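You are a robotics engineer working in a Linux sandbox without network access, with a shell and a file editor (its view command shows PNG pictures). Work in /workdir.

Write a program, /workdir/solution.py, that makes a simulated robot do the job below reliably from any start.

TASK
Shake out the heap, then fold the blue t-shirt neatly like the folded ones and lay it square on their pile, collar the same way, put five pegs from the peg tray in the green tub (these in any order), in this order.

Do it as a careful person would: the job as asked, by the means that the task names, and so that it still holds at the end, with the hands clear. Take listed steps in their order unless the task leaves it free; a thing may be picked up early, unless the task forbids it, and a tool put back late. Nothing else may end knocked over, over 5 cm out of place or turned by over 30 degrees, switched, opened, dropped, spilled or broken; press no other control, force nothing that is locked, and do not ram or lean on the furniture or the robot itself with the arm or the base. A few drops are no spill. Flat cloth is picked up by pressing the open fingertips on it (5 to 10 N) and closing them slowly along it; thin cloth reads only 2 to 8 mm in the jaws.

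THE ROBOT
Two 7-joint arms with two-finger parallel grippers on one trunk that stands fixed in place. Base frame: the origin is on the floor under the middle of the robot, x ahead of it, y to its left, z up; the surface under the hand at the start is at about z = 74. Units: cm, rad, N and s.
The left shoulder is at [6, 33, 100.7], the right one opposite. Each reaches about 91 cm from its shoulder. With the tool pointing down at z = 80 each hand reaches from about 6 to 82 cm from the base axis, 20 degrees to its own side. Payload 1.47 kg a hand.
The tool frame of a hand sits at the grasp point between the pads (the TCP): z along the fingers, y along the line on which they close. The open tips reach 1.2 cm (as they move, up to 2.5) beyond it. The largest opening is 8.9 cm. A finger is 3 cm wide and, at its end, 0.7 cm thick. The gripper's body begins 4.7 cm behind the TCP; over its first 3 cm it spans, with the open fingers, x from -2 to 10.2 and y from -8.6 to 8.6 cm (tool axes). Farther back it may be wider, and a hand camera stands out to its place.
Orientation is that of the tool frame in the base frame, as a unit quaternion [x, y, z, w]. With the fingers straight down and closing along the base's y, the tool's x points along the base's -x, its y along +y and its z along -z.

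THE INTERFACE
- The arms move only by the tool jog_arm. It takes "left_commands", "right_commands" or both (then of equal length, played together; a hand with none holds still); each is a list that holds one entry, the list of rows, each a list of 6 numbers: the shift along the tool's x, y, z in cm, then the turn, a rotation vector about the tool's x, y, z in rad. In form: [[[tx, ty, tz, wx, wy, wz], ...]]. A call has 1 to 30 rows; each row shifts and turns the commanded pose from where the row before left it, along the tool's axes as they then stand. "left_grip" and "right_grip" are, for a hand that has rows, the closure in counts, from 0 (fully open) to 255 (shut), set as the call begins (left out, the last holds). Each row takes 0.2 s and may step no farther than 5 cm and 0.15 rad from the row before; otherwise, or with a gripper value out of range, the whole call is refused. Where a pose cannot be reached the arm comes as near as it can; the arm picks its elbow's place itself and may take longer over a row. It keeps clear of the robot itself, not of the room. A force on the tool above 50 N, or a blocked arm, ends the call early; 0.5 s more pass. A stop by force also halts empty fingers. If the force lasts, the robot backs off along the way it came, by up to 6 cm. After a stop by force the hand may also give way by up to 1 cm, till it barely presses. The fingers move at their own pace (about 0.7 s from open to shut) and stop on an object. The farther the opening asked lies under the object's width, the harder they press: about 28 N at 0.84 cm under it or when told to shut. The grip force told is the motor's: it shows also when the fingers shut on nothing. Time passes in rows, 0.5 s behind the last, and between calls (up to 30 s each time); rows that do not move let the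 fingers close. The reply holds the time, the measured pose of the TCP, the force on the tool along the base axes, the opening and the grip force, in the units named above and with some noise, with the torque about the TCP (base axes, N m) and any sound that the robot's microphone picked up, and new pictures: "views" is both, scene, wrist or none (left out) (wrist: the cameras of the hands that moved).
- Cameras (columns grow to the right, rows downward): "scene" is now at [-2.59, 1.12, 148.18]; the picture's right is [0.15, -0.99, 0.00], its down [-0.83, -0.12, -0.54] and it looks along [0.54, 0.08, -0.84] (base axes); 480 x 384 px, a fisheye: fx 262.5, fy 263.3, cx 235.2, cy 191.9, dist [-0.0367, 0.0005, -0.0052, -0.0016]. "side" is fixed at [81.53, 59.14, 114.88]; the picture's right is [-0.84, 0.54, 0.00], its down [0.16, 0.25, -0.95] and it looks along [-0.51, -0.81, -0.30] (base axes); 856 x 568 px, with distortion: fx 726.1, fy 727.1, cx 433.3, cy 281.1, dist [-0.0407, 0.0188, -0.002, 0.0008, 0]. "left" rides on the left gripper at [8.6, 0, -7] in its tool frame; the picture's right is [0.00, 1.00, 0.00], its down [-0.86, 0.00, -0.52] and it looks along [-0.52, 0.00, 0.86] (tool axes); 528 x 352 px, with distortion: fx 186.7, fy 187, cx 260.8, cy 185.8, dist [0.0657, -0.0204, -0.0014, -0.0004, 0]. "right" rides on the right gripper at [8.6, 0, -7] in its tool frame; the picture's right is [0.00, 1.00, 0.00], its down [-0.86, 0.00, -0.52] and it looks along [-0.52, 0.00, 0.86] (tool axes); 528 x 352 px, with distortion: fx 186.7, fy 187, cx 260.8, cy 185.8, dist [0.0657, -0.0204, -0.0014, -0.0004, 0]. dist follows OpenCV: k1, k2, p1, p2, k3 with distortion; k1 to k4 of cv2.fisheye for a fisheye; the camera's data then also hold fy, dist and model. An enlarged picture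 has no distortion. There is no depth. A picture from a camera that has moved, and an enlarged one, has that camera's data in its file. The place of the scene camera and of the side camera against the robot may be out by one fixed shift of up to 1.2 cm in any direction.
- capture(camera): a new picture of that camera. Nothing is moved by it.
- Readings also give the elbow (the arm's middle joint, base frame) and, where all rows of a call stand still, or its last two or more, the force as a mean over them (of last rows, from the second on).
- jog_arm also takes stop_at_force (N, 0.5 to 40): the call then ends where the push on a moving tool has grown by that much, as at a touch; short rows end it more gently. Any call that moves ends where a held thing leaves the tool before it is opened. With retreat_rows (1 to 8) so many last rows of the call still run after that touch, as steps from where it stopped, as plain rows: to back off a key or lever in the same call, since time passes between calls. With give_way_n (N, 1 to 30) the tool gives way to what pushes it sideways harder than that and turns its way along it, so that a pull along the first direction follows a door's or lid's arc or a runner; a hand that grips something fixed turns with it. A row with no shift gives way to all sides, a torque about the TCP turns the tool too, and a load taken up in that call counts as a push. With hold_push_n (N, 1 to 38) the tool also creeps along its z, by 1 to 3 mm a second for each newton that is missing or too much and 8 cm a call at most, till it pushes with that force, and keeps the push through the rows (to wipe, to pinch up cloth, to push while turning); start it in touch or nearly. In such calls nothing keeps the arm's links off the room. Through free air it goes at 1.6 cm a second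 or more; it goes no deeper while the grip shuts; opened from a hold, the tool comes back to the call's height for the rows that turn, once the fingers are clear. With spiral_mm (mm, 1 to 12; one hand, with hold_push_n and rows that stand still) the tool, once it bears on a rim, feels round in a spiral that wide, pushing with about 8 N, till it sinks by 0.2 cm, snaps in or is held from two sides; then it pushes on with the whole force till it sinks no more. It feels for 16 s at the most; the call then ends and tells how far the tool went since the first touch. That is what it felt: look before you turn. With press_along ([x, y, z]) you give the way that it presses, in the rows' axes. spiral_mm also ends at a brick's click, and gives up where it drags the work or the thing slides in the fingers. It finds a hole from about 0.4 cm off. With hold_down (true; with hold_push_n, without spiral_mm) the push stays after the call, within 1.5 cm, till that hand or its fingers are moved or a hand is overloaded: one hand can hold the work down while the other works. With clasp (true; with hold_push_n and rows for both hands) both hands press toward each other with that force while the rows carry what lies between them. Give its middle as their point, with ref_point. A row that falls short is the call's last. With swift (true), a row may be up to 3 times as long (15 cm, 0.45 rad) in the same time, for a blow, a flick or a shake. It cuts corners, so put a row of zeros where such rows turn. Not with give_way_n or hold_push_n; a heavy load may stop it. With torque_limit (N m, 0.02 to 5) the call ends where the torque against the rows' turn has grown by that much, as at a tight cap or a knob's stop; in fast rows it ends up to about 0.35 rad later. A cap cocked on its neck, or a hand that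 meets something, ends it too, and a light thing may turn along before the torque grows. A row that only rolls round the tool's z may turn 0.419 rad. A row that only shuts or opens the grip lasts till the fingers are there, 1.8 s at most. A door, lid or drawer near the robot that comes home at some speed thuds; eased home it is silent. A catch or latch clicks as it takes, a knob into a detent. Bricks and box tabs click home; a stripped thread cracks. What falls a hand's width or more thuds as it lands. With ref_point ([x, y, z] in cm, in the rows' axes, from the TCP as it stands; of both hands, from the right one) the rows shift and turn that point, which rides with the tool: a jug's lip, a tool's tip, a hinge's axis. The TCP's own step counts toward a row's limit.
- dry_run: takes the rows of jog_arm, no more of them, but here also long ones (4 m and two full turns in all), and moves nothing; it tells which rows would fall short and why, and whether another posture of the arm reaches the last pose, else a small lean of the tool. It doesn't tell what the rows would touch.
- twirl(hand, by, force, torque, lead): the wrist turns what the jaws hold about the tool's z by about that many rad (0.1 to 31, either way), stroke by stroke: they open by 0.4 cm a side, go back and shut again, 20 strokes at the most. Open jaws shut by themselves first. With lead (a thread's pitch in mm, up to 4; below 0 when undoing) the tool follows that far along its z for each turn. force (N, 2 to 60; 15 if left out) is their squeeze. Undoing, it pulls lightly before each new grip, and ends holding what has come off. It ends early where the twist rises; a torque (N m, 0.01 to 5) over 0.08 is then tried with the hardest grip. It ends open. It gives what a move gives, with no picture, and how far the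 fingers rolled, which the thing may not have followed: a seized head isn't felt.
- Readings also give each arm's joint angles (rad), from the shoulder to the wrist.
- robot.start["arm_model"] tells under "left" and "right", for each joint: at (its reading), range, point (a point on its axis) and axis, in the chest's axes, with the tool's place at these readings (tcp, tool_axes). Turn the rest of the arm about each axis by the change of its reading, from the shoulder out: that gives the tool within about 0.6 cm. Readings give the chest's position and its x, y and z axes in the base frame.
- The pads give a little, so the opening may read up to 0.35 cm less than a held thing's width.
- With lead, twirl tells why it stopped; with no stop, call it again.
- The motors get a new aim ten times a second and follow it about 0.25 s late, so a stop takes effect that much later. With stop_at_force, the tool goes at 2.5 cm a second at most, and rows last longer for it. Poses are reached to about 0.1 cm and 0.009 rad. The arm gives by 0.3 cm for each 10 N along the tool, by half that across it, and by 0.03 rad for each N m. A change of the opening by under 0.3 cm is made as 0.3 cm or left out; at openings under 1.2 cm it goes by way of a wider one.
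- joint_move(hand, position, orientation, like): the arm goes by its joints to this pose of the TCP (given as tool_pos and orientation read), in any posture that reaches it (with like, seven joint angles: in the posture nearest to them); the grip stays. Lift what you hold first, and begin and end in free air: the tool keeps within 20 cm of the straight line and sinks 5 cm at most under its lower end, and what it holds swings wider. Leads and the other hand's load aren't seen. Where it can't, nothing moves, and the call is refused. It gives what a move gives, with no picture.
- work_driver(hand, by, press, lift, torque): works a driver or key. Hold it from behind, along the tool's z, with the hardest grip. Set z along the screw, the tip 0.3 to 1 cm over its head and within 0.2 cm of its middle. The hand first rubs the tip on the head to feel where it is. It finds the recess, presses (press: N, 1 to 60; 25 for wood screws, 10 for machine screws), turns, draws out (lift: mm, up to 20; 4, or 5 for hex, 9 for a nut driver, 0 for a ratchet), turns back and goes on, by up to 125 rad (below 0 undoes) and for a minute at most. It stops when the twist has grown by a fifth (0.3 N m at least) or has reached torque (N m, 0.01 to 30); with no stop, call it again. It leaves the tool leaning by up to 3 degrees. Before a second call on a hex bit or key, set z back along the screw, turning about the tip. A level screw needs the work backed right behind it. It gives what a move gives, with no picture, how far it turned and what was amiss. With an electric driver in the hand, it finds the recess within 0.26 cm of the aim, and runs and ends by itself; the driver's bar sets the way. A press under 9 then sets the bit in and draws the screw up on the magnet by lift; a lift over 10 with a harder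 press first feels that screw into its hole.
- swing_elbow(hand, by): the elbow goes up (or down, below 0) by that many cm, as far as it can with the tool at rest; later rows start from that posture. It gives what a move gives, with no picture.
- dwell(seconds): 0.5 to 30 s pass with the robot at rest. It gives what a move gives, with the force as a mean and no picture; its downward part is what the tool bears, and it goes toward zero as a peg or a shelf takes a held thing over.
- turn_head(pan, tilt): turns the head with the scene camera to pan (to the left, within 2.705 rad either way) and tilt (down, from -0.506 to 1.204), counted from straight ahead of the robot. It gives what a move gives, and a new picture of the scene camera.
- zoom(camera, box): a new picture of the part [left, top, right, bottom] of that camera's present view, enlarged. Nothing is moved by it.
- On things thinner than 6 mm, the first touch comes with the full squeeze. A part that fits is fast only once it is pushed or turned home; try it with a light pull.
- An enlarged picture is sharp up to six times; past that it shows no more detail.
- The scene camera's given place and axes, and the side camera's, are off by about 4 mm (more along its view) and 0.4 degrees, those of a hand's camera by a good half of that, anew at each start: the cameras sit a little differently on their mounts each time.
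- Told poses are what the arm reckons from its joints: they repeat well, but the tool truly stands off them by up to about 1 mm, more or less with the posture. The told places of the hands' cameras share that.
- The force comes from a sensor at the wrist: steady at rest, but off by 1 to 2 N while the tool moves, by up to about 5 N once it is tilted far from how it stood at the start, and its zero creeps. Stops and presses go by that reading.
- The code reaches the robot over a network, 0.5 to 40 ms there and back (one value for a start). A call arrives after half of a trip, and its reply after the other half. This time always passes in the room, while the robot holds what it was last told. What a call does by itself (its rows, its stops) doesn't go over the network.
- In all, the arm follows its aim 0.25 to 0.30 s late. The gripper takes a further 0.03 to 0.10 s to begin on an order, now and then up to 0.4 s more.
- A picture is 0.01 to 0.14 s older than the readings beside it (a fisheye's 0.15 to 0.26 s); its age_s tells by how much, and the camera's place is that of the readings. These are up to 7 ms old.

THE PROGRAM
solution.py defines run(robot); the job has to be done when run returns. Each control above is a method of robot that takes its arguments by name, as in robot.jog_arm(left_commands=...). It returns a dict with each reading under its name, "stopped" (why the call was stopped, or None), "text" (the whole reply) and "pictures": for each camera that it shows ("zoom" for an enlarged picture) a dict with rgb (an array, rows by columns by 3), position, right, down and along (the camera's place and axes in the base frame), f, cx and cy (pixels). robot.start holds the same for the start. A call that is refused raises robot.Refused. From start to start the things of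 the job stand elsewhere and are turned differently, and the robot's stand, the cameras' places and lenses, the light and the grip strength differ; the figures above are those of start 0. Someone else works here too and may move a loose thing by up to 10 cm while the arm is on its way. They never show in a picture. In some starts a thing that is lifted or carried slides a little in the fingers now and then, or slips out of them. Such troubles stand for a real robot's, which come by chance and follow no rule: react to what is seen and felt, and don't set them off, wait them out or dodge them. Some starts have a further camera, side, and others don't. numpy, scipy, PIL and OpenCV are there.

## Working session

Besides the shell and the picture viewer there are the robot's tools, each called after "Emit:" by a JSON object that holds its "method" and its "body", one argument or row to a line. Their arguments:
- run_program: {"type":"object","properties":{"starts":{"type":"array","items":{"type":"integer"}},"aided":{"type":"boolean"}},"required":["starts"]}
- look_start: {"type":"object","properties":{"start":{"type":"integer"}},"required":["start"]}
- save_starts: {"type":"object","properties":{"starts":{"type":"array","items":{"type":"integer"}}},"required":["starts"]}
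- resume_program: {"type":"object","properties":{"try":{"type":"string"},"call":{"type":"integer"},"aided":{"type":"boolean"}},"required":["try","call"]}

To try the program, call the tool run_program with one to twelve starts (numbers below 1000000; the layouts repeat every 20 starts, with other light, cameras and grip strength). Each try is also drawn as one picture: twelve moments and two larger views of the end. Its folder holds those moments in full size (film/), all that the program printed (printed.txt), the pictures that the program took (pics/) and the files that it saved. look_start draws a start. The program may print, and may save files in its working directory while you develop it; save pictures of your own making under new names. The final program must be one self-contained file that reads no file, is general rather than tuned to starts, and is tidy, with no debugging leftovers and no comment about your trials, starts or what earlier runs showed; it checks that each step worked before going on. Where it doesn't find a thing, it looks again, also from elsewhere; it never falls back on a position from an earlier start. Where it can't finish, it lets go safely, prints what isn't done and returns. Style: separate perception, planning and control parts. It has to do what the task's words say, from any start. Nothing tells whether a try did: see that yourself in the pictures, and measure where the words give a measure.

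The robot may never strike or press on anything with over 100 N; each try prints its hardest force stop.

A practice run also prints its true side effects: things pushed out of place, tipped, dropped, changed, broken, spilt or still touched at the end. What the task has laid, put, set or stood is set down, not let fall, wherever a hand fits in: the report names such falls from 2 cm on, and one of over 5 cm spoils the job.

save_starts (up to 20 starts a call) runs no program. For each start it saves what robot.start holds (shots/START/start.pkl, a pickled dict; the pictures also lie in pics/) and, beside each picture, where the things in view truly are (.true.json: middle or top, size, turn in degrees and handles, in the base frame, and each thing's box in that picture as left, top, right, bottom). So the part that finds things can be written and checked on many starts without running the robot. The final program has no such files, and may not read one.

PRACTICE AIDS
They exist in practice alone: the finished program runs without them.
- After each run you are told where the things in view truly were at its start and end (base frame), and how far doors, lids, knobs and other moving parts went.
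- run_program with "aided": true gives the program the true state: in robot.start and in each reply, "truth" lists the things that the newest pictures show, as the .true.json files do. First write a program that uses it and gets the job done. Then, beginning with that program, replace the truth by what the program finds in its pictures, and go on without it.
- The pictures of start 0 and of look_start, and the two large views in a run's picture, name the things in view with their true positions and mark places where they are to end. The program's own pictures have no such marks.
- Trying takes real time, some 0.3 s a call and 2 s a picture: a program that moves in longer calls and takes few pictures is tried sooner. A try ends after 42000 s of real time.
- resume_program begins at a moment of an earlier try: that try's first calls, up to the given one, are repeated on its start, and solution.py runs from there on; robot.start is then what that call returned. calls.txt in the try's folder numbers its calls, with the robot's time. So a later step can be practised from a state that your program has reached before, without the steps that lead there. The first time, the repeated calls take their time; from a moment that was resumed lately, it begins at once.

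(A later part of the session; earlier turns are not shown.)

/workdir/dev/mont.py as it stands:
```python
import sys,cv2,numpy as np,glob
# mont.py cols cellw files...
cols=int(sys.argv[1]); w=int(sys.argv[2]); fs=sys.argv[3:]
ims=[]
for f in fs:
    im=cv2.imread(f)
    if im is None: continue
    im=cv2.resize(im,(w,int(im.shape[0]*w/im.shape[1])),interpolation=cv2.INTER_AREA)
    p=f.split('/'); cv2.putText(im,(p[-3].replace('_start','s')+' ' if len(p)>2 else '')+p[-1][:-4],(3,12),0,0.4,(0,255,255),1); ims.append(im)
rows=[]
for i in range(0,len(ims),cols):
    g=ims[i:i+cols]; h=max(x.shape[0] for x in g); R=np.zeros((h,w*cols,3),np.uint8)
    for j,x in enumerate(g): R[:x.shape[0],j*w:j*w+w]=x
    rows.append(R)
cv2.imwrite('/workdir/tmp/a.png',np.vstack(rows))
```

```bash
cd /workdir; cat runs/028_start0/log.txt | cut -c1-250
```

```text
survey edge 27.2 top 78.26 pile <[49.5 58.7] -2.4 [34.6 27.4]> tray <[49.5 59. ] -3.0 [36.6 33.8]> pegs <[ 41.5 -32.6] 1.0 [15.2 20.8]> tub <[ 56.5 -30.3] 0.0 [11.8 14.8]> middle <[27.2  9.5] 0.0 > lane <[26.  11.7] -3.4 >
   anchors [array([-0.7,  0.9,  0. ]), array([0.3, 0.2, 0. ])] [ 0.3 -0.4 -0.5] [ 0.1 -0.  -0.4]
   pinch [['left', array([48. , 15.4]), 56.63, 0.0, -0.07]]
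[27 36.3s 468] shut L [48.4 15.3 75.1] 0.32 [ 0.2 -0.2  6.9] R [ 42. -32. 102.] 8.87 [ 0.  -0.4 -0.1] j1j3 [0.2 0.2] [-0.  0.]
      hem [[65.8, 11.1, 74.5], [55.3, 8.1, 74.2]] slv [[64.3, 23.1, 75.1], [63.5, 4.1, 74.1]] neck [45.1, 14.0, 74.3] open 0.12 top 85.6
[29 42.8s 806] hang L [ 46.4  13.4 154. ] 0.32 [ 0.  -0.2 -1.4] R [ 42.1 -32.  102. ] 8.87 [ 0.1 -0.1  0. ] j1j3 [0.3 0.3] [-0.  0.]
      hem [[55.7, 12.5, 116.9], [45.7, 14.1, 126.2]] slv [[57.8, 19.7, 127.3], [46.3, 18.7, 114.9]] neck [48.4, 15.8, 150.5] open 0.08 top 157.0
[31 50.9s 1202] trailed L [79.2 19.7 78.8] 0.29 [-0.4 -0.3  0. ] R [ 42.1 -32.  102. ] 8.87 [ 0.  -0.2  0.1] j1j3 [0.1 0.1] [-0.  0.]
      hem [[64.1, 16.8, 74.1], [62.7, 17.2, 74.2]] slv [[72.7, 17.5, 74.1], [53.0, 22.1, 74.1]] neck [78.4, 21.7, 76.7] open 0.15 top 86.6
   pinch [['right', array([51.2, 16.5]), 125.79, 0.0, -0.07]]
[36 64.1s 2049] shut L [79.1 19.5 78.8] 0.32 [-0.2 -0.1  0.3] R [51.4 16.9 74.5] 0.64 [1.3 0.4 6.8] j1j3 [0.1 0.1] [0.5 0.4]
      hem [[64.1, 16.8, 74.1], [62.7, 17.1, 74.2]] slv [[72.7, 17.5, 74.1], [51.7, 21.3, 74.3]] neck [78.4, 21.7, 76.8] open 0.15 top 86.5
[41 78.7s 2611] hang L [ 42.1  47.9 102. ] 2.52 [-0.4 -0.2  0. ] R [ 46.4   6.4 153.3] 0.61 [-0.9  0.4 -0.8] j1j3 [-0.2 -0.2] [0.7 0.2]
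      hem [[50.9, 4.9, 109.9], [39.6, 11.0, 85.9]] slv [[45.1, 10.6, 88.8], [48.3, 9.5, 149.4]] neck [51.2, 3.4, 117.4] open 0.09 top 157.0
[42 85.5s 2822] trailed L [ 42.1  47.9 102. ] 2.52 [-0.1  0.2 -0.1] R [79.4 -0.8 79.2] 0.61 [-0.2  0.4  0.1] j1j3 [-0.2 -0.2] [0.4 0.1]
      hem [[54.0, 2.3, 74.1], [25.1, 15.6, 70.6]] slv [[31.1, 11.9, 74.1], [84.8, 1.8, 74.7]] neck [55.6, 2.5, 74.7] open 0.27 top 82.1
   pinch [['left', array([30.7,  2.9]), -32.63, 0.0, 0.07]]
[47 94.2s 3111] shut L [30.9  2.9 74.2] 0.41 [-0.5  0.9  7.2] R [79.3 -0.7 79.2] 0.61 [-0.3 -0.2  0.2] j1j3 [0.4 0.5] [0.4 0.1]
      hem [[54.0, 2.3, 74.1], [25.1, 14.1, 70.6]] slv [[30.7, 10.9, 74.1], [84.8, 1.8, 74.7]] neck [55.6, 2.5, 74.7] open 0.26 top 82.1
   span 49.11 pull 0.7 slack 0.5
   span 52.58 pull 2.7 slack 0.5
[53 108.2s 3404] two-hand hang L [ 48.4  35.  144.9] 0.35 [-0.1 -0.6 -0.7] R [ 48.3 -15.9 144.8] 0.61 [-0.3  0.9 -0.1] j1j3 [-0.1  0. ] [0.3 0.1]
      hem [[52.6, 9.8, 109.9], [44.5, 32.2, 131.8]] slv [[51.8, 35.2, 111.9], [50.5, -11.2, 141.1]] neck [50.7, 0.5, 112.7] open 0.11 top 148.6
[56 116.9s 3594] laid L [81.1 30.5 78.9] 0.35 [0.  0.1 0.1] R [ 81.3 -11.4  79.1] 0.55 [0.4 0.1 0.2] j1j3 [0. 0.] [0.2 0.1]
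      hem [[59.6, 9.5, 74.2], [72.9, 30.5, 76.5]] slv [[59.2, 34.4, 74.1], [85.2, -12.3, 74.1]] neck [59.9, -0.4, 74.5] open 0.4 top 82.1
   fit <[59.1 -1.8] 26.2 > 43.5 hem False shoulders True False
   next sleeve left
   pinch [['left', array([62.2, 33.6]), 40.26, 0.0, -0.07]]
[63 127.8s 3836] shut L [62.5 33.6 74.3] 0.49 [ 0.6 -0.6  6.5] R [ 81.2 -11.4  79.1] 0.55 [0.1 0.  0.3] j1j3 [-0. -0.] [0.2 0.1]
      hem [[59.6, 9.4, 74.2], [72.8, 30.4, 76.3]] slv [[61.3, 32.7, 74.1], [85.2, -12.3, 74.1]] neck [59.9, -0.4, 74.5] open 0.4 top 82.0
   span 48.77 pull 0.9 slack 0.5
   span 51.79 pull 0.9 slack 0.5
   span 54.83 pull 1.0 slack 0.5
   span 57.6 pull 1.0 slack 0.5
   span 60.32 pull 2.8 slack 0.5
[72 143.7s 4156] two-hand hang L [ 48.4  38.9 145. ] 0.49 [ 0.  -0.9 -0.4] R [ 48.5 -19.8 145. ] 0.61 [ 0.   0.5 -0.5] j1j3 [-0.1 -0.1] [0.3 0.1]
      hem [[45.7, -5.9, 103.6], [51.0, 26.1, 96.7]] slv [[47.3, 39.0, 144.0], [52.3, -23.0, 139.3]] neck [45.2, 8.6, 124.4] open 0.14 top 147.9
[75 152.7s 4338] laid L [81.2 30.5 79.2] 0.49 [-0.4 -0.2  0. ] R [ 81.3 -11.4  79.3] 0.55 [ 0.2 -0.1  0.5] j1j3 [ 0. -0.] [0.3 0. ]
      hem [[50.2, -13.3, 75.4], [45.4, 25.8, 74.2]] slv [[79.8, 30.6, 78.7], [84.7, -16.6, 74.3]] neck [64.2, 8.5, 74.7] open 0.44 top 82.0
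   fit <[116.3  11.3] -172.7 > 51.75 hem False shoulders False False
   next lowest left
   pinch [['left', array([48.2, 23.8]), 56.11, 0.0, -0.07]]
[84 168.1s 4520] shut L [48.5 23.7 74.2] 0.43 [-0.4 -0.5  8.5] R [ 42. -32. 102.] 2.55 [-0.3 -0.2  0.2] j1j3 [0.1 0.1] [0. 0.]
      hem [[50.0, -13.7, 75.4], [47.8, 24.6, 74.0]] slv [[81.3, 33.8, 74.4], [83.8, -17.6, 74.1]] neck [62.8, 9.1, 74.6] open 0.46 top 80.2
[86 174.6s 4618] hang L [ 46.6  13.7 153.9] 0.43 [ 0.  -0.5 -1.6] R [ 42. -32. 102.] 2.55 [ 0.6 -0.2  0.2] j1j3 [0.3 0.2] [0. 0.]
      hem [[40.5, 10.6, 110.4], [47.5, 13.9, 153.6]] slv [[54.0, 13.2, 104.7], [49.2, 3.3, 80.3]] neck [52.2, 23.0, 90.9] open 0.09 top 156.5
[88 184.1s 4746] trailed L [79.2 19.4 78.8] 0.43 [-0.1  0.  -0.1] R [ 42. -32. 102.] 2.55 [ 0.3 -0.3  0.3] j1j3 [0.1 0.1] [0. 0.]
      hem [[42.7, 11.2, 80.2], [79.7, 20.1, 78.3]] slv [[47.4, 11.4, 74.7], [32.9, -0.4, 74.1]] neck [44.0, 16.7, 74.2] open 0.23 top 82.7
   pinch [['right', array([33., -0.]), 104.53, 0.0, -0.07]]
[93 192.6s 4913] shut L [79.2 19.4 78.8] 0.43 [ 0.  -0.4  0. ] R [33.4  0.1 74.5] 0.67 [0.9 0.9 7.2] j1j3 [0.1 0.1] [0.4 0.4]
      hem [[42.7, 11.1, 80.1], [79.7, 20.1, 78.3]] slv [[47.4, 11.4, 74.7], [33.4, -0.6, 74.6]] neck [43.9, 16.7, 74.2] open 0.23 top 82.6
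   span 49.9 pull -0.1 slack 1.1
   span 53.82 pull 0.4 slack 1.1
   span 57.89 pull 0.6 slack 1.1
   span 61.53 pull 1.3 slack 1.1
   span 63.6 pull 1.6 slack 1.1
   span 64.97 pull 2.9 slack 1.1
[104 213.1s 5330] two-hand hang L [ 48.5  41.2 144.9] 0.43 [ 0.4 -1.4 -0.9] R [ 48.5 -22.1 144.8] 0.61 [-0.1  1.2 -0.4] j1j3 [-0.2 -0. ] [0.1 0.2]
      hem [[44.6, 10.8, 113.4], [49.1, 41.9, 144.8]] slv [[50.7, 22.0, 98.6], [47.8, -22.0, 144.4]] neck [48.0, -11.3, 113.6] open 0.15 top 147.9
[107 223.1s 5527] laid L [81.3 30.4 79. ] 0.41 [-0.2  0.   0.3] R [ 81.3 -11.5  79.2] 0.61 [-0.1  0.3  0.4] j1j3 [0. 0.] [0.2 0.1]
      hem [[57.9, 11.2, 74.6], [81.8, 31.1, 78.6]] slv [[49.4, 21.6, 74.2], [80.5, -11.4, 79.0]] neck [59.8, -12.7, 74.8] open 0.39 top 81.6
   fit <[ 58.6 -14.6] 37.7 > 61.65 hem False shoulders True False
   next sleeve left
   pinch [['left', array([51.5, 22.3]), 51.7, 0.0, -0.07]]
[114 235.2s 5734] shut L [51.8 22.3 74.2] 0.41 [-0.1 -0.7  6.6] R [ 81.2 -11.5  79.1] 0.61 [-0.2 -0.4  0.6] j1j3 [0.1 0.1] [0.2 0.1]
      hem [[56.9, 11.6, 74.6], [80.4, 37.9, 74.1]] slv [[50.8, 21.2, 74.9], [80.5, -11.4, 78.9]] neck [59.6, -12.7, 74.5] open 0.41 top 81.6
   span 44.86 pull -0.01 slack 0.8
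   span 48.89 pull 0.2 slack 0.8
   span 52.84 pull 0.6 slack 0.8
   span 56.56 pull 0.7 slack 0.8
   span 60.03 pull 1.19 slack 0.8
   span 62.29 pull 2.4 slack 0.8
   span 63.48 pull 3.4 slack 0.8
[125 253.2s 6027] two-hand hang L [ 48.4  40.4 144.8] 0.41 [-0.4 -1.2 -0.5] R [ 48.4 -21.4 144.9] 0.61 [-0.4  1.2 -0.2] j1j3 [-0.1 -0.2] [0.2 0.1]
      hem [[47.3, -18.1, 99.3], [48.3, 27.9, 96.7]] slv [[46.8, 40.5, 144.6], [47.8, -21.3, 144.5]] neck [45.4, 8.5, 128.6] open 0.14 top 148.0
[128 262.9s 6215] laid L [81.1 30.6 78.9] 0.41 [-0.2  0.   0. ] R [ 81.2 -11.5  79. ] 0.55 [-0.1 -0.2  0.4] j1j3 [ 0.1 -0.1] [0.2 0.1]
      hem [[48.2, -19.8, 74.2], [44.0, 26.7, 74.2]] slv [[79.5, 30.7, 79.4], [80.4, -11.4, 78.8]] neck [66.2, 8.8, 76.0] open 0.52 top 81.5
   fit <[113.7  11. ] -173.9 > 91.5 hem True shoulders False False
   pinch [['left', array([46.3, 25.7]), -128.87, 0.0, 0.07], ['right', array([ 50.2, -18.2]), 141.13, 0.0, -0.07]]
[136 282.6s 6414] shut L [46.6 25.5 74.2] 0.43 [-0.3 -1.1  7.3] R [ 50.5 -17.9  74.2] 0.32 [-0.2  0.8  7. ] j1j3 [0.1 0.1] [0.1 0.2]
      hem [[50.2, -18.1, 74.1], [46.2, 25.8, 74.0]] slv [[81.5, 30.6, 79.3], [85.1, -15.4, 77.8]] neck [66.0, 9.0, 76.0] open 0.54 top 81.1
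   span 42.49 pull 0.18 slack 0.6
   span 44.04 pull 1.82 slack 0.6
   span 45.26 pull 3.31 slack 0.6
[143 295.7s 6589] hem hang L [ 49.3  32.7 145. ] 0.43 [-0.4 -1.1 -0.5] R [ 46.8 -11.8 145.1] 0.29 [-0.3  1.3 -0.6] j1j3 [-0.  0.] [0.3 0.3]
      hem [[46.4, -11.2, 144.5], [48.9, 32.7, 144.3]] slv [[46.7, 39.8, 94.2], [46.4, -12.6, 91.8]] neck [48.7, 16.7, 82.8] open 0.1 top 147.5
[146 306.2s 6737] hem lay L [91.9 29.9 76.6] 0.41 [-0.5 -1.7 -0.1] R [ 89.3 -14.5  76.7] 0.23 [-0.4  1.   0. ] j1j3 [ 0.1 -0. ] [0.2 0.1]
      hem [[89.4, -13.0, 76.6], [91.7, 29.3, 76.0]] slv [[43.0, 42.5, 76.6], [43.5, -13.5, 74.8]] neck [30.3, 16.5, 74.6] open 0.85 top 80.5
   fit <[32.3 21.7] -12.9 > 54.3 neck 0.39 shoulders False False
   span 42.68 pull 0.51 slack 0.31
   span 44.24 pull 1.89 slack 0.31
   span 45.43 pull 2.97 slack 0.31
[155 322.7s 6900] hem hang L [ 49.5  32.8 145.1] 0.35 [-0.1 -1.1 -0.8] R [ 46.7 -11.8 145. ] 0.23 [-0.1  1.1  0. ] j1j3 [-0.1  0.1] [0.2 0.4]
      hem [[45.9, -10.2, 144.3], [49.1, 32.8, 144.3]] slv [[51.2, 41.3, 93.6], [48.7, -12.5, 91.8]] neck [49.8, 16.6, 82.2] open 0.11 top 146.9
[158 332.5s 6998] hem lay L [91.9 30.  76.5] 0.35 [-0.4 -1.6 -0.1] R [ 89.2 -14.3  76.5] 0.23 [-0.2  0.9  0.9] j1j3 [0. 0.] [0.1 0.1]
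      hem [[89.3, -12.6, 76.3], [91.6, 29.3, 75.9]] slv [[42.9, 42.3, 76.8], [44.3, -12.2, 75.1]] neck [30.2, 16.6, 74.6] open 0.86 top 80.0
   fit <[29.7 18.6] -8.7 > 66.3 neck 0.89 shoulders False True
   FACING 0.04 truth front True
[164 353.7s 7231] sideways L [77.5 -6.8 76.3] 0.23 [-1.3 -0.1  0. ] R [32.6 -7.  76.5] 0.23 [ 1.6 -0.3  0.1] j1j3 [0.4 0.1] [0.3 0.5]
      hem [[34.2, -6.9, 75.9], [77.0, -6.2, 75.8]] slv [[65.2, 40.0, 77.7], [49.4, -11.9, 75.1]] neck [55.1, 16.6, 74.1] open 0.44 top 80.4
   fit <[58.1 58.4] -91.7 > -57.75 hem False
   pinch [['left', array([36.2, -8. ]), -45.0, 0.0, 0.07], ['right', array([78.8, -8.5]), 181.89, 0.24, -0.0]]
[175 375.2s 7358] shut L [36.7 -8.2 74.2] 0.35 [0.7 1.2 7.1] R [79.1 -8.3 74.6] 0.2 [-0.1  0.2  6.6] j1j3 [0.5 0.4] [0.2 0.2]
      hem [[37.0, -8.6, 76.1], [75.4, -7.4, 75.3]] slv [[65.7, 39.3, 77.3], [49.2, -12.4, 75.1]] neck [55.0, 16.1, 74.1] open 0.45 top 80.4
   span 42.13 pull -0.21 slack 0.71
   span 43.72 pull 1.2 slack 0.71
   span 45.03 pull 2.58 slack 0.71
[183 390.2s 7616] hem hang L [ 49.5  32.5 145.1] 0.35 [-0.1 -1.  -0.5] R [ 46.7 -11.6 144.9] 0.23 [ 0.1  1.  -0.4] j1j3 [ 0.1 -0.1] [0.4 0.2]
      hem [[48.2, 31.9, 146.7], [48.1, -9.3, 146.3]] slv [[43.8, -15.5, 93.2], [52.0, 39.3, 94.6]] neck [48.3, 11.6, 83.2] open 0.11 top 147.9
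[186 400.1s 7782] hem lay L [91.8 29.8 76.5] 0.32 [-0.5 -1.3  0.1] R [ 89.2 -14.3  76.6] 0.23 [-0.3  0.4  0. ] j1j3 [ 0.1 -0.1] [0.2 0. ]
      hem [[90.8, 29.4, 78.3], [91.6, -13.6, 77.5]] slv [[46.9, -17.4, 74.5], [47.3, 35.7, 75.3]] neck [29.9, 10.5, 74.2] open 0.88 top 79.8
   fit <[29.1 11.2] -2.3 > 57.75 neck 1.0 shoulders False True
   FACING 0.01 truth front False
   pinch [['left', array([48.3, 36.5]), 18.32, 0.0, -0.07], ['right', array([ 45.1, -17.8]), -18.83, 0.0, 0.07]]
[199 418.4s 7964] shut L [48.5 36.4 74.4] 0.41 [ 0.1 -1.1  7.1] R [ 45.3 -17.6  74.6] 0.52 [0.8 1.  7.2] j1j3 [-0.1 -0. ] [0.1 0.2]
      hem [[95.7, 33.5, 74.6], [92.8, -12.9, 74.5]] slv [[47.2, -18.4, 74.1], [47.4, 36.0, 74.2]] neck [30.2, 10.6, 74.2] open 0.91 top 77.1
   span 54.75 pull 0.78 slack 0.11
   span 56.22 pull 1.21 slack 0.11
   span 57.46 pull 3.01 slack 0.11
[204 424.2s 8089] taut L [48.2 38.5 79.1] 0.41 [-0.1 -1.7 -0.1] R [ 44.7 -18.8  79.2] 0.52 [0.3 1.4 0.2] j1j3 [-0.1 -0.1] [0.1 0.2]
      hem [[94.3, 33.2, 74.6], [92.7, -12.3, 74.2]] slv [[46.6, -19.6, 78.5], [47.1, 38.2, 78.9]] neck [33.3, 10.4, 74.2] open 0.88 top 81.4
[211 431.1s 8143] stretched L [ 42.  48. 102.] 2.49 [ 0.  -0.3 -0.2] R [ 42. -32. 102.] 2.52 [ 0.4 -0.1  0.4] j1j3 [-0.2 -0.2] [0. 0.]
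      hem [[94.3, 33.2, 74.6], [92.7, -12.3, 74.2]] slv [[45.7, -19.8, 74.6], [46.7, 38.7, 75.9]] neck [32.9, 10.5, 74.2] open 0.89 top 78.1
   fit <[30.2 11.5] -2.1 > 82.2 sleeves [29.92, 31.09]
TROUBLE the shirt did not come to lie flat
[211 431.1s 8143] trouble L [ 42.  48. 102.] 2.49 [ 0.  -0.3 -0.2] R [ 42. -32. 102.] 2.52 [ 0.4 -0.1  0.4] j1j3 [-0.2 -0.2] [0. 0.]
      hem [[94.3, 33.2, 74.6], [92.7, -12.3, 74.2]] slv [[45.7, -19.8, 74.6], [46.7, 38.7, 75.9]] neck [32.9, 10.5, 74.2] open 0.89 top 78.1
[213 432.6s 8144] end L [ 42.  48. 102.] 3.07 [-0.1  0.2  0. ] R [ 42. -32. 102.] 3.13 [0.4 0.  0.3] j1j3 [-0.2 -0.2] [0. 0.]
      hem [[94.3, 33.2, 74.6], [92.7, -12.3, 74.2]] slv [[45.7, -19.8, 74.6], [46.7, 38.7, 75.9]] neck [32.9, 10.5, 74.2] open 0.89 top 78.1
```

```bash
cd /workdir; for i in 0 1 2 3 4 5 6 7 8 9 10 11; do echo "=== $i"; grep -E "survey|anchors|fit |next|FACING|TROUBLE|STOPPED|REFUSED|SHORT|POSTURE|MISS| end " runs/028_start$i/log.txt | cut -c1-200; done
```

```text
=== 0
survey edge 27.2 top 78.26 pile <[49.5 58.7] -2.4 [34.6 27.4]> tray <[49.5 59. ] -3.0 [36.6 33.8]> pegs <[ 41.5 -32.6] 1.0 [15.2 20.8]> tub <[ 56.5 -30.3] 0.0 [11.8 14.8]> middle <[27.2  9.5] 0.0 > la
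   anchors [array([-0.7,  0.9,  0. ]), array([0.3, 0.2, 0. ])] [ 0.3 -0.4 -0.5] [ 0.1 -0.  -0.4]
   fit <[59.1 -1.8] 26.2 > 43.5 hem False shoulders True False
   next sleeve left
   fit <[116.3  11.3] -172.7 > 51.75 hem False shoulders False False
   next lowest left
   fit <[ 58.6 -14.6] 37.7 > 61.65 hem False shoulders True False
   next sleeve left
   fit <[113.7  11. ] -173.9 > 91.5 hem True shoulders False False
   fit <[32.3 21.7] -12.9 > 54.3 neck 0.39 shoulders False False
   fit <[29.7 18.6] -8.7 > 66.3 neck 0.89 shoulders False True
   FACING 0.04 truth front True
   fit <[58.1 58.4] -91.7 > -57.75 hem False
   fit <[29.1 11.2] -2.3 > 57.75 neck 1.0 shoulders False True
   FACING 0.01 truth front False
   fit <[30.2 11.5] -2.1 > 82.2 sleeves [29.92, 31.09]
TROUBLE the shirt did not come to lie flat
[213 432.6s 8144] end L [ 42.  48. 102.] 3.07 [-0.1  0.2  0. ] R [ 42. -32. 102.] 3.13 [0.4 0.  0.3] j1j3 [-0.2 -0.2] [0. 0.]
=== 1
survey edge 27.2 top 78.23 pile <[61.1 62.5] 1.3 [34.3 27.1]> tray <[61.1 62.6] 0.7 [36.3 33.6]> pegs <[ 35.6 -36.3] -6.6 [14.9 20.9]> tub <[ 55.9 -22.6] 14.0 [11.9 14.9]> middle <[27.2 15.8] 0.0 > la
   anchors [array([-2.4, -0.8,  0. ]), array([-1. , -0.2,  0. ])] [0.8 0.2 0.3] [ 0.2 -0.2 -0.3]
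   REFUSED right [33.5 20.3 89.2  1.9  0.  -0.1] it found no way there; nothing moved
   REFUSED right [33.5 20.3 89.2  1.9  0.  -0.1] it found no way there; nothing moved
   fit <[100.  54.] -99.2 > 37.95 hem False shoulders False False
   next lowest left
   REFUSED right [31.1 22.3 89.2 -0.1  0.   0.1] it found no way there; nothing moved
   REFUSED right [31.1 22.3 89.2 -0.1  0.   0.1] it found no way there; nothing moved
   SHORT [['right', array([31.1, 22.3, 89.2, -0.1,  0. ,  0.1]), array([31.7, 19.5, 90. ]), [0.58, 0.44, 0.62, 1.69, -0.27, 1.04, 1.38]]] ['right hand out of reach, approached as far as the arm can: r
   SHORT [['right', array([31.1, 22.3, 89.2, -0.1,  0. ,  0.1]), array([31.8, 19.5, 90.5]), [0.58, 0.43, 0.63, 1.68, -0.26, 1.05, 1.38]]] ['right hand out of reach, approached as far as the arm can: r
   SHORT [['right', array([31.1, 22.3, 89.2, -0.1,  0. ,  0.1]), array([31.8, 19.5, 90.5]), [0.58, 0.43, 0.63, 1.68, -0.26, 1.05, 1.38]]] ['right hand out of reach, approached as far as the arm can: r
   SHORT [['right', array([31.1, 22.3, 89.2, -0.1,  0. ,  0.1]), array([31.8, 19.5, 90.5]), [0.58, 0.43, 0.63, 1.68, -0.26, 1.05, 1.38]]] ['right hand out of reach, approached as far as the arm can: r
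TROUBLE a place was out of reach
[92 184.0s 4587] end L [ 42.1  47.9 102.1] 3.08 [0.3 0.  0. ] R [ 42.1 -32.  102.1] 3.12 [0.7 0.  0.1] j1j3 [-0.2 -0.2] [0. 0.]
=== 2
survey edge 26.8 top 78.3 pile <[51.  62.8] -1.8 [34.7 27.3]> tray <[51. 63.] -2.4 [36.7 33.7]> pegs <[ 36.9 -27.9] 7.3 [15.1 21.2]> tub <[ 53.6 -26.9] -1.5 [12.4 15.1]> middle <[26.8 14.5] 0.0 > lane
   anchors [array([-3.2, -1.2,  0. ]), array([-1.1,  0.5,  0. ])] [ 0.6 -0.2  1. ] [ 0.3 -0.3 -0.5]
   fit <[128.5   2.6] 167.5 > 43.5 hem False shoulders False False
   next lowest right
   fit <[126.8  -2.1] 159.6 > 36.0 hem False shoulders False False
   next lowest left
   fit <[124.3  30. ] -164.0 > 57.0 hem False shoulders False False
   next lowest left
   fit <[120.1   2.1] 169.6 > 54.45 hem False shoulders False False
   next lowest right
   fit <[129.4  37.6] -164.4 > 43.95 hem False shoulders False False
   next lowest left
   REFUSED right [30.5 24.1 89.2  0.4  0.  -0.1] it found no way there; nothing moved
   REFUSED right [30.5 24.1 89.2  0.4  0.  -0.1] it found no way there; nothing moved
   SHORT [['right', array([30.5, 24.1, 89.2,  0.4,  0. , -0.1]), array([32. , 17.5, 90.7]), [0.61, 0.46, 0.62, 1.61, -0.33, 1.21, 0.97]]] ['right hand out of reach, approached as far as the arm can: r
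   SHORT [['right', array([30.5, 24.1, 89.2,  0.4,  0. , -0.1]), array([32.1, 17.4, 90.7]), [0.61, 0.46, 0.62, 1.61, -0.33, 1.21, 0.97]]] ['right hand out of reach, approached as far as the arm can: r
   SHORT [['right', array([30.5, 24.1, 89.2,  0.4,  0. , -0.1]), array([32.1, 17.4, 90.7]), [0.61, 0.46, 0.62, 1.61, -0.33, 1.21, 0.97]]] ['right hand out of reach, approached as far as the arm can: r
   SHORT [['right', array([30.5, 24.1, 89.2,  0.4,  0. , -0.1]), array([32.1, 17.4, 90.7]), [0.61, 0.46, 0.62, 1.61, -0.33, 1.21, 0.97]]] ['right hand out of reach, approached as far as the arm can: r
TROUBLE a place was out of reach
[204 417.2s 8140] end L [ 42.   48.  101.9] 3.13 [ 0.2  0.6 -0.3] R [ 42. -32. 102.] 3.08 [0.1 0.1 0.1] j1j3 [-0.2 -0.2] [ 0. -0.]
=== 3
survey edge 27.2 top 78.26 pile <[57.3 47.3] 5.8 [34.7 27.4]> tray <[57.2 47.5] 4.1 [36.7 33.7]> pegs <[ 38.7 -39.1] 13.8 [15.  21.1]> tub <[ 61.4 -34.3] 5.4 [12.1 15.1]> middle <[27.2  1.6] 0.0 > lan
   anchors [array([-1.6, -1.7,  0. ]), array([-1.2, -0.8,  0. ])] [0.7 0.7 0.5] [ 0.2 -0.2  0.1]
   fit <[ 55.6 -28.4] 44.4 > 57.45 hem False shoulders True False
   next sleeve left
   fit <[113.2   7.1] -168.7 > 83.85 hem True shoulders False False
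   fit <[28.7  1.1] -1.0 > 68.1 neck 0.67 shoulders False True
   FACING 0.01 truth front False
   fit <[31.2  3.6] -2.8 > 78.45 sleeves [28.28, 35.4]
TROUBLE the shirt did not come to lie flat
[125 235.0s 5241] end L [ 42.  48. 102.] 3.07 [ 0.1  0.2 -0.4] R [ 42. -32. 102.] 3.12 [ 0.1 -0.4 -0.6] j1j3 [-0.1 -0.2] [0. 0.]
=== 4
survey edge 26.6 top 78.17 pile <[48.6 62.4] 3.5 [34.6 27.4]> tray <[48.6 62.6] 2.9 [36.6 33.7]> pegs <[ 39.6 -26.6] 2.6 [14.7 20.5]> tub <[ 57. -28.] 5.4 [11.7 14.5]> middle <[26.6 14.4] 0.0 > lane <
   anchors [array([-2.6, -0.2,  0. ]), array([-0.7, -0.8,  0. ])] [ 1.3  0.4 -0.6] [ 0.4 -0.2 -0.7]
   REFUSED right [49.4 23.9 89.2  1.8  0.  -0. ] it found no way there; nothing moved
   REFUSED right [49.4 23.9 89.2  1.8  0.  -0. ] it found no way there; nothing moved
   SHORT [['right', array([49.4, 23.9, 89.2,  1.8,  0. , -0. ]), array([49.1, 19.8, 90.2]), [0.68, 0.83, 0.41, 0.99, -0.34, 1.35, -0.63]]] ['right hand out of reach, approached as far as the arm can: 
   SHORT [['right', array([49.4, 23.9, 89.2,  1.8,  0. , -0. ]), array([49.1, 19.8, 91.6]), [0.73, 0.82, 0.33, 0.95, -0.27, 1.37, -0.66]]] ['right hand out of reach, approached as far as the arm can: 
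   SHORT [['right', array([49.4, 23.9, 89.2,  1.8,  0. , -0. ]), array([49. , 19.8, 92. ]), [0.73, 0.82, 0.33, 0.95, -0.27, 1.38, -0.66]]] ['right hand out of reach, approached as far as the arm can: 
   SHORT [['right', array([49.4, 23.9, 89.2,  1.8,  0. , -0. ]), array([49. , 19.8, 92. ]), [0.73, 0.82, 0.33, 0.95, -0.27, 1.38, -0.66]]] ['right hand out of reach, approached as far as the arm can: 
TROUBLE a place was out of reach
   fit <[ 67.  -15.5] 70.0 > 76.35 hem False shoulders True False
   next sleeve left
   fit <[104.5  15.1] 178.8 > 77.55 hem True shoulders False False
   fit <[27.4 19. ] -8.3 > 66.9 neck 0.67 shoulders False True
   FACING 0.01 truth front False
   fit <[29.  23.8] -11.8 > 93.75 sleeves [28.1, 36.3]
TROUBLE the shirt did not come to lie flat
[153 292.7s 6177] end L [ 42.  48. 102.] 3.07 [ 0.3 -0.2  0. ] R [ 42. -32. 102.] 3.12 [-0.6 -0.4  0.4] j1j3 [-0.2 -0.2] [ 0. -0.]
=== 5
survey edge 22.2 top 78.27 pile <[47.1 58.6] -3.9 [34.5 27.3]> tray <[47.1 58.8] -4.5 [36.5 33.6]> pegs <[ 34.2 -36.3] 0.6 [14.9 20.9]> tub <[ 52.  -33.2] -2.5 [12.1 14.9]> middle <[22.2  7.6] 0.0 > l
   anchors [array([-0.8,  0.1,  0. ]), array([0.2, 0.2, 0. ])] [ 0.  -0.2  0.1] [ 0.1 -0.  -0.4]
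   fit <[121.9  25.8] -158.6 > 38.25 hem False shoulders False False
   next lowest left
   fit <[58.1 11.9] -21.9 > 39.15 hem False shoulders False True
   next sleeve right
   fit <[65.6 26.7] -35.9 > 34.95 hem False shoulders False False
   next lowest left
   fit <[108.5 -31.7] 144.9 > 47.55 hem False shoulders False False
   next lowest right
   fit <[73.5 40.2] -63.9 > 27.45 hem False shoulders False False
   next lowest left
   fit <[ 46.8 -21.5] 38.3 > 33.6 hem False shoulders False False
   next lowest left
   fit <[ 68.4 -12.3] 41.2 > 40.5 hem False shoulders False False
   next lowest left
TROUBLE the shirt's hem did not come out
[236 509.2s 9878] end L [ 42.   48.  102.1] 3.04 [-0.9  0.4 -0.2] R [ 42. -32. 102.] 3.07 [-0.1 -0.5  0. ] j1j3 [-0.2 -0.2] [0. 0.]
=== 6
survey edge 22.2 top 78.34 pile <[47.8 55. ] 0.0 [34.4 27.2]> tray <[47.8 55.2] 0.0 [36.4 33.6]> pegs <[ 34.1 -30.8] -11.7 [15.  20.8]> tub <[ 52.8 -37.3] 3.6 [12. 15.]> middle <[22.2  9.6] 0.0 > lane
   anchors [array([-1.2, -0.8,  0. ]), array([ 0.3, -0.1,  0. ])] [-0.2  0.1  0.5] [ 0.3 -0.1 -0.5]
   fit <[58.2 34.7] -49.2 > 54.6 hem False shoulders False False
   next lowest right
   fit <[ 52.  -16.4] 56.1 > 69.75 hem False shoulders True False
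   next sleeve left
   fit <[104.7  10.3] -178.5 > 42.9 hem False shoulders False False
   next lowest left
   fit <[ 58.  -19.9] 59.5 > 75.15 hem False shoulders False False
   next lowest left
   fit <[52.6 28. ] -53.0 > 72.0 hem False shoulders False True
   next sleeve right
   fit <[102.5   7. ] 176.6 > 55.5 hem False shoulders False False
   next lowest right
   fit <[59.8 34.1] -44.1 > 59.4 hem False shoulders False True
   next sleeve right
TROUBLE the shirt's hem did not come out
[232 475.4s 9140] end L [ 42.  48. 102.] 3.07 [ 0.6  0.1 -0.4] R [ 42. -32. 102.] 3.16 [-0.3 -0.7  0.1] j1j3 [-0.2 -0.2] [0. 0.]
=== 7
survey edge 21.8 top 78.3 pile <[50.9 53. ] 2.8 [34.5 27.2]> tray <[50.9 53.2] 1.6 [36.5 33.5]> pegs <[ 32.1 -37.7] 3.5 [14.9 20.8]> tub <[ 49.5 -33.5] -14.9 [12.3 14.9]> middle <[21.8  5.6] 0.0 > lan
   anchors [array([-0.6,  1.2,  0. ]), array([0.5, 1.4, 0. ])] [-0.3 -1.   0.3] [ 0.  -0.  -0.5]
   fit <[ 58.5 -12.1] 28.9 > 27.3 hem False shoulders False False
   next lowest left
   fit <[101.    0.9] 177.6 > 100.8 hem True shoulders False False
   fit <[25.8 -0.4] 7.5 > 70.2 neck 0.5 shoulders True True
   FACING 0.01 truth front False
   STOPPED jog_arm stopped in row 4 (left hand): the force on the tool passed its limit at 53 N (the readings are from after the stop); the commanded pose is now the measured one
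TROUBLE a hand was stopped on its way: stopped in row 4 (left hand): the force on the tool passed its limit at 53 N (the readings are from after the stop); the commanded pose is now the measured one
[122 243.6s 5420] end L [ 42.  48. 102.] 3.08 [-0.3  0.   0.1] R [ 42. -32. 102.] 3.08 [ 0.1 -0.1  0.1] j1j3 [-0.2 -0.2] [0. 0.]
=== 8
survey edge 27.4 top 78.39 pile <[49.4 59. ] -4.3 [34.5 27.2]> tray <[49.4 59.1] -4.8 [36.5 33.7]> pegs <[ 40.7 -33. ] -0.5 [14.9 20.7]> tub <[ 59.7 -32.6] 6.5 [12.  14.9]> middle <[27.4  9.1] 0.0 > l
   anchors [array([-0.6, -0.5,  0. ]), array([ 0.2, -0.2,  0. ])] [-0.1  0.1  0.1] [ 0.2 -0.  -0.2]
   REFUSED right [57.2 18.6 89.2  2.   0.   0. ] it found no way there; nothing moved
   REFUSED right [57.2 18.6 89.2  2.   0.   0. ] it found no way there; nothing moved
   fit <[123.9  -8.9] 122.2 > 10.5 hem False shoulders False False
   next lowest left
   fit <[90.  31.4] -83.0 > 34.95 hem False shoulders False False
   next lowest left
   fit <[113.9   4.2] -178.9 > 31.35 hem False shoulders False False
   next lowest right
   fit <[108.8 -16.4] 122.2 > 45.45 hem False shoulders False False
   next lowest left
   fit <[117.1  27.2] -153.0 > 47.7 hem False shoulders False False
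   next lowest left
   fit <[106.8   8.3] -179.5 > 45.75 hem False shoulders False False
   next lowest right
   fit <[81.4 43.7] -72.2 > 23.25 hem False shoulders False False
   next lowest left
TROUBLE the shirt's hem did not come out
[242 538.0s 10358] end L [ 41.9  48.  102. ] 3.08 [-0.1  0.1  0.9] R [ 42. -32. 102.] 3.16 [-0.3  0.3  0. ] j1j3 [-0.2 -0.2] [-0.  0.]
=== 9
survey edge 27.0 top 78.25 pile <[50.7 63. ] -6.4 [34.2 27. ]> tray <[50.7 63.1] -6.9 [36.2 33.5]> pegs <[ 38.2 -28.4] 13.5 [14.8 20.7]> tub <[ 56.5 -28.5] 0.0 [11.8 14.5]> middle <[27.  13.8] 0.0 > l
   anchors [array([-0.7,  0.2,  0. ]), array([0.3, 0.6, 0. ])] [-0.2 -0.4  0.3] [ 0.1 -0.  -0.3]
   fit <[68.7 40.3] -55.5 > 31.5 hem False shoulders False False
   next lowest left
   REFUSED right [31.1 21.3 89.2  0.4  0.  -0.1] it found no way there; nothing moved
   REFUSED right [31.1 21.3 89.2  0.4  0.  -0.1] it found no way there; nothing moved
   SHORT [['right', array([31.1, 21.3, 89.2,  0.4,  0. , -0.1]), array([31.6, 17.5, 90.2]), [0.61, 0.46, 0.63, 1.63, -0.33, 1.2, 0.98]]] ['right hand out of reach, approached as far as the arm can: ro
   SHORT [['right', array([31.1, 21.3, 89.2,  0.4,  0. , -0.1]), array([31.6, 17.4, 90.6]), [0.61, 0.46, 0.63, 1.62, -0.32, 1.21, 0.98]]] ['right hand out of reach, approached as far as the arm can: r
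   SHORT [['right', array([31.1, 21.3, 89.2,  0.4,  0. , -0.1]), array([31.6, 17.4, 90.6]), [0.61, 0.46, 0.63, 1.62, -0.32, 1.21, 0.98]]] ['right hand out of reach, approached as far as the arm can: r
   SHORT [['right', array([31.1, 21.3, 89.2,  0.4,  0. , -0.1]), array([31.6, 17.4, 90.6]), [0.61, 0.46, 0.63, 1.62, -0.32, 1.21, 0.98]]] ['right hand out of reach, approached as far as the arm can: r
TROUBLE a place was out of reach
[91 174.0s 4560] end L [ 42.1  48.1 102. ] 3.12 [-0.1 -0.2  0. ] R [ 42.1 -31.9 102. ] 3.04 [ 0.1 -0.4  0.2] j1j3 [-0.2 -0.2] [0. 0.]
=== 10
survey edge 22.2 top 78.29 pile <[43.8 58.1] 5.9 [34.9 27.5]> tray <[43.8 58.3] 4.7 [36.9 34. ]> pegs <[ 34.8 -32.2] -2.5 [15.  20.9]> tub <[ 52.5 -30.6] 0.0 [12.2 14.8]> middle <[22.2  9.2] 0.0 > lan
   anchors [array([0.1, 0.4, 0. ]), array([0.9, 0.6, 0. ])] [-0.6 -0.4  0.2] [ 0.1  0.1 -0.3]
   fit <[51.3 35. ] -48.8 > 48.75 hem False shoulders False False
   next lowest left
   fit <[ 58.4 -23.6] 45.2 > 24.9 hem False shoulders False False
   next lowest right
   fit <[116.6  30.7] -160.6 > 43.2 hem False shoulders False False
   next lowest left
   fit <[48.7 32. ] -48.7 > 83.7 hem False shoulders False True
   next sleeve right
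   fit <[103.    4.6] 174.1 > 97.95 hem True shoulders False False
   fit <[27.5  3.4] 5.7 > 99.3 neck 1.0 shoulders True True
   FACING 0.03 truth front True
   fit <[50.1 57.3] -90.4 > -29.1 hem False
   fit <[25.9  5.1] 6.9 > 97.2 neck 1.0 shoulders True True
   FACING 0.01 truth front False
   fit <[24.6  5.9] 6.2 > 155.1 sleeves [31.65, 31.54]
[252 522.7s 9322] end L [38.6 28.5 79.7] 0.32 [ 1.  -4.5  0.1] R [ 47.5 -12.4  79.3] 0.24 [-1.2  4.8  0.2] j1j3 [-0.   0.2] [-0.1  0.6]
=== 11
survey edge 27.2 top 78.28 pile <[57.7 47. ] 5.4 [34.6 27.3]> tray <[57.7 47.3] 4.3 [36.6 33.8]> pegs <[ 37.  -50.8] -6.8 [14.9 20.7]> tub <[ 55.3 -38.9] 2.4 [12.  14.9]> middle <[27.2 -1.1] 0.0 > lan
   anchors [array([-3.1, -0.4,  0. ]), array([-1.9,  0.1,  0. ])] [ 1.6 -0.1  0.2] [ 0.2 -0.3 -0.3]
   fit <[129.5  11.2] -164.5 > 47.85 hem False shoulders False False
   next lowest left
   fit <[ 53.9 -22.7] 26.4 > 37.35 hem False shoulders True False
   next sleeve left
   fit <[118.8  -4.4] 172.8 > 70.8 hem True shoulders False False
   fit <[30.4 -0.9] -1.5 > 69.0 neck 0.83 shoulders True False
   FACING 0.04 truth front True
   fit <[56.2 57.9] -89.8 > -21.0 hem True
   fit <[31.8 -5. ] 5.1 > 95.25 neck 1.0 shoulders True True
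   FACING 0.01 truth front False
   fit <[31.1 -5.2] 5.3 > 103.5 sleeves [31.42, 29.31]
TROUBLE the shirt did not come to lie flat
[182 369.3s 6919] end L [ 42.   47.9 102.1] 3.12 [-0.2 -0.2 -0.1] R [ 42.  -31.9 102. ] 3.08 [ 0.4  0.4 -0.2] j1j3 [-0.2 -0.2] [ 0. -0.]
```

```bash
cd /workdir
ls runs/028_start0 runs/028_start0/pics | head -80; python3 dev/mont.py 5 380 runs/028_start0/pics/*zoom.png
```

```text
runs/028_start0:
calls.txt
film
film.png
log.txt
pics
printed.txt
solution.py

runs/028_start0/pics:
000_left.json
000_left.png
000_right.json
000_right.png
000_scene.json
000_scene.png
000_side.json
000_side.png
004_scene.json
004_scene.png
005_zoom.json
005_zoom.png
013_left.json
013_left.png
014_zoom.json
014_zoom.png
015_zoom.json
015_zoom.png
018_right.json
018_right.png
019_zoom.json
019_zoom.png
021_right.json
021_right.png
023_zoom.json
023_zoom.png
026_zoom.json
026_zoom.png
027_zoom.json
027_zoom.png
039_zoom.json
039_zoom.png
055_zoom.json
055_zoom.png
069_scene.json
069_scene.png
073_zoom.json
073_zoom.png
092_scene.json
092_scene.png
096_zoom.json
096_zoom.png
112_zoom.json
112_zoom.png
130_scene.json
130_scene.png
133_zoom.json
133_zoom.png
153_scene.json
153_scene.png
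156_zoom.json
156_zoom.png
173_scene.json
173_scene.png
176_zoom.json
176_zoom.png
186_scene.json
186_scene.png
189_zoom.json
189_zoom.png
190_zoom.json
190_zoom.png
202_zoom.json
202_zoom.png
217_scene.json
217_scene.png
220_zoom.json
220_zoom.png
221_zoom.json
221_zoom.png
```

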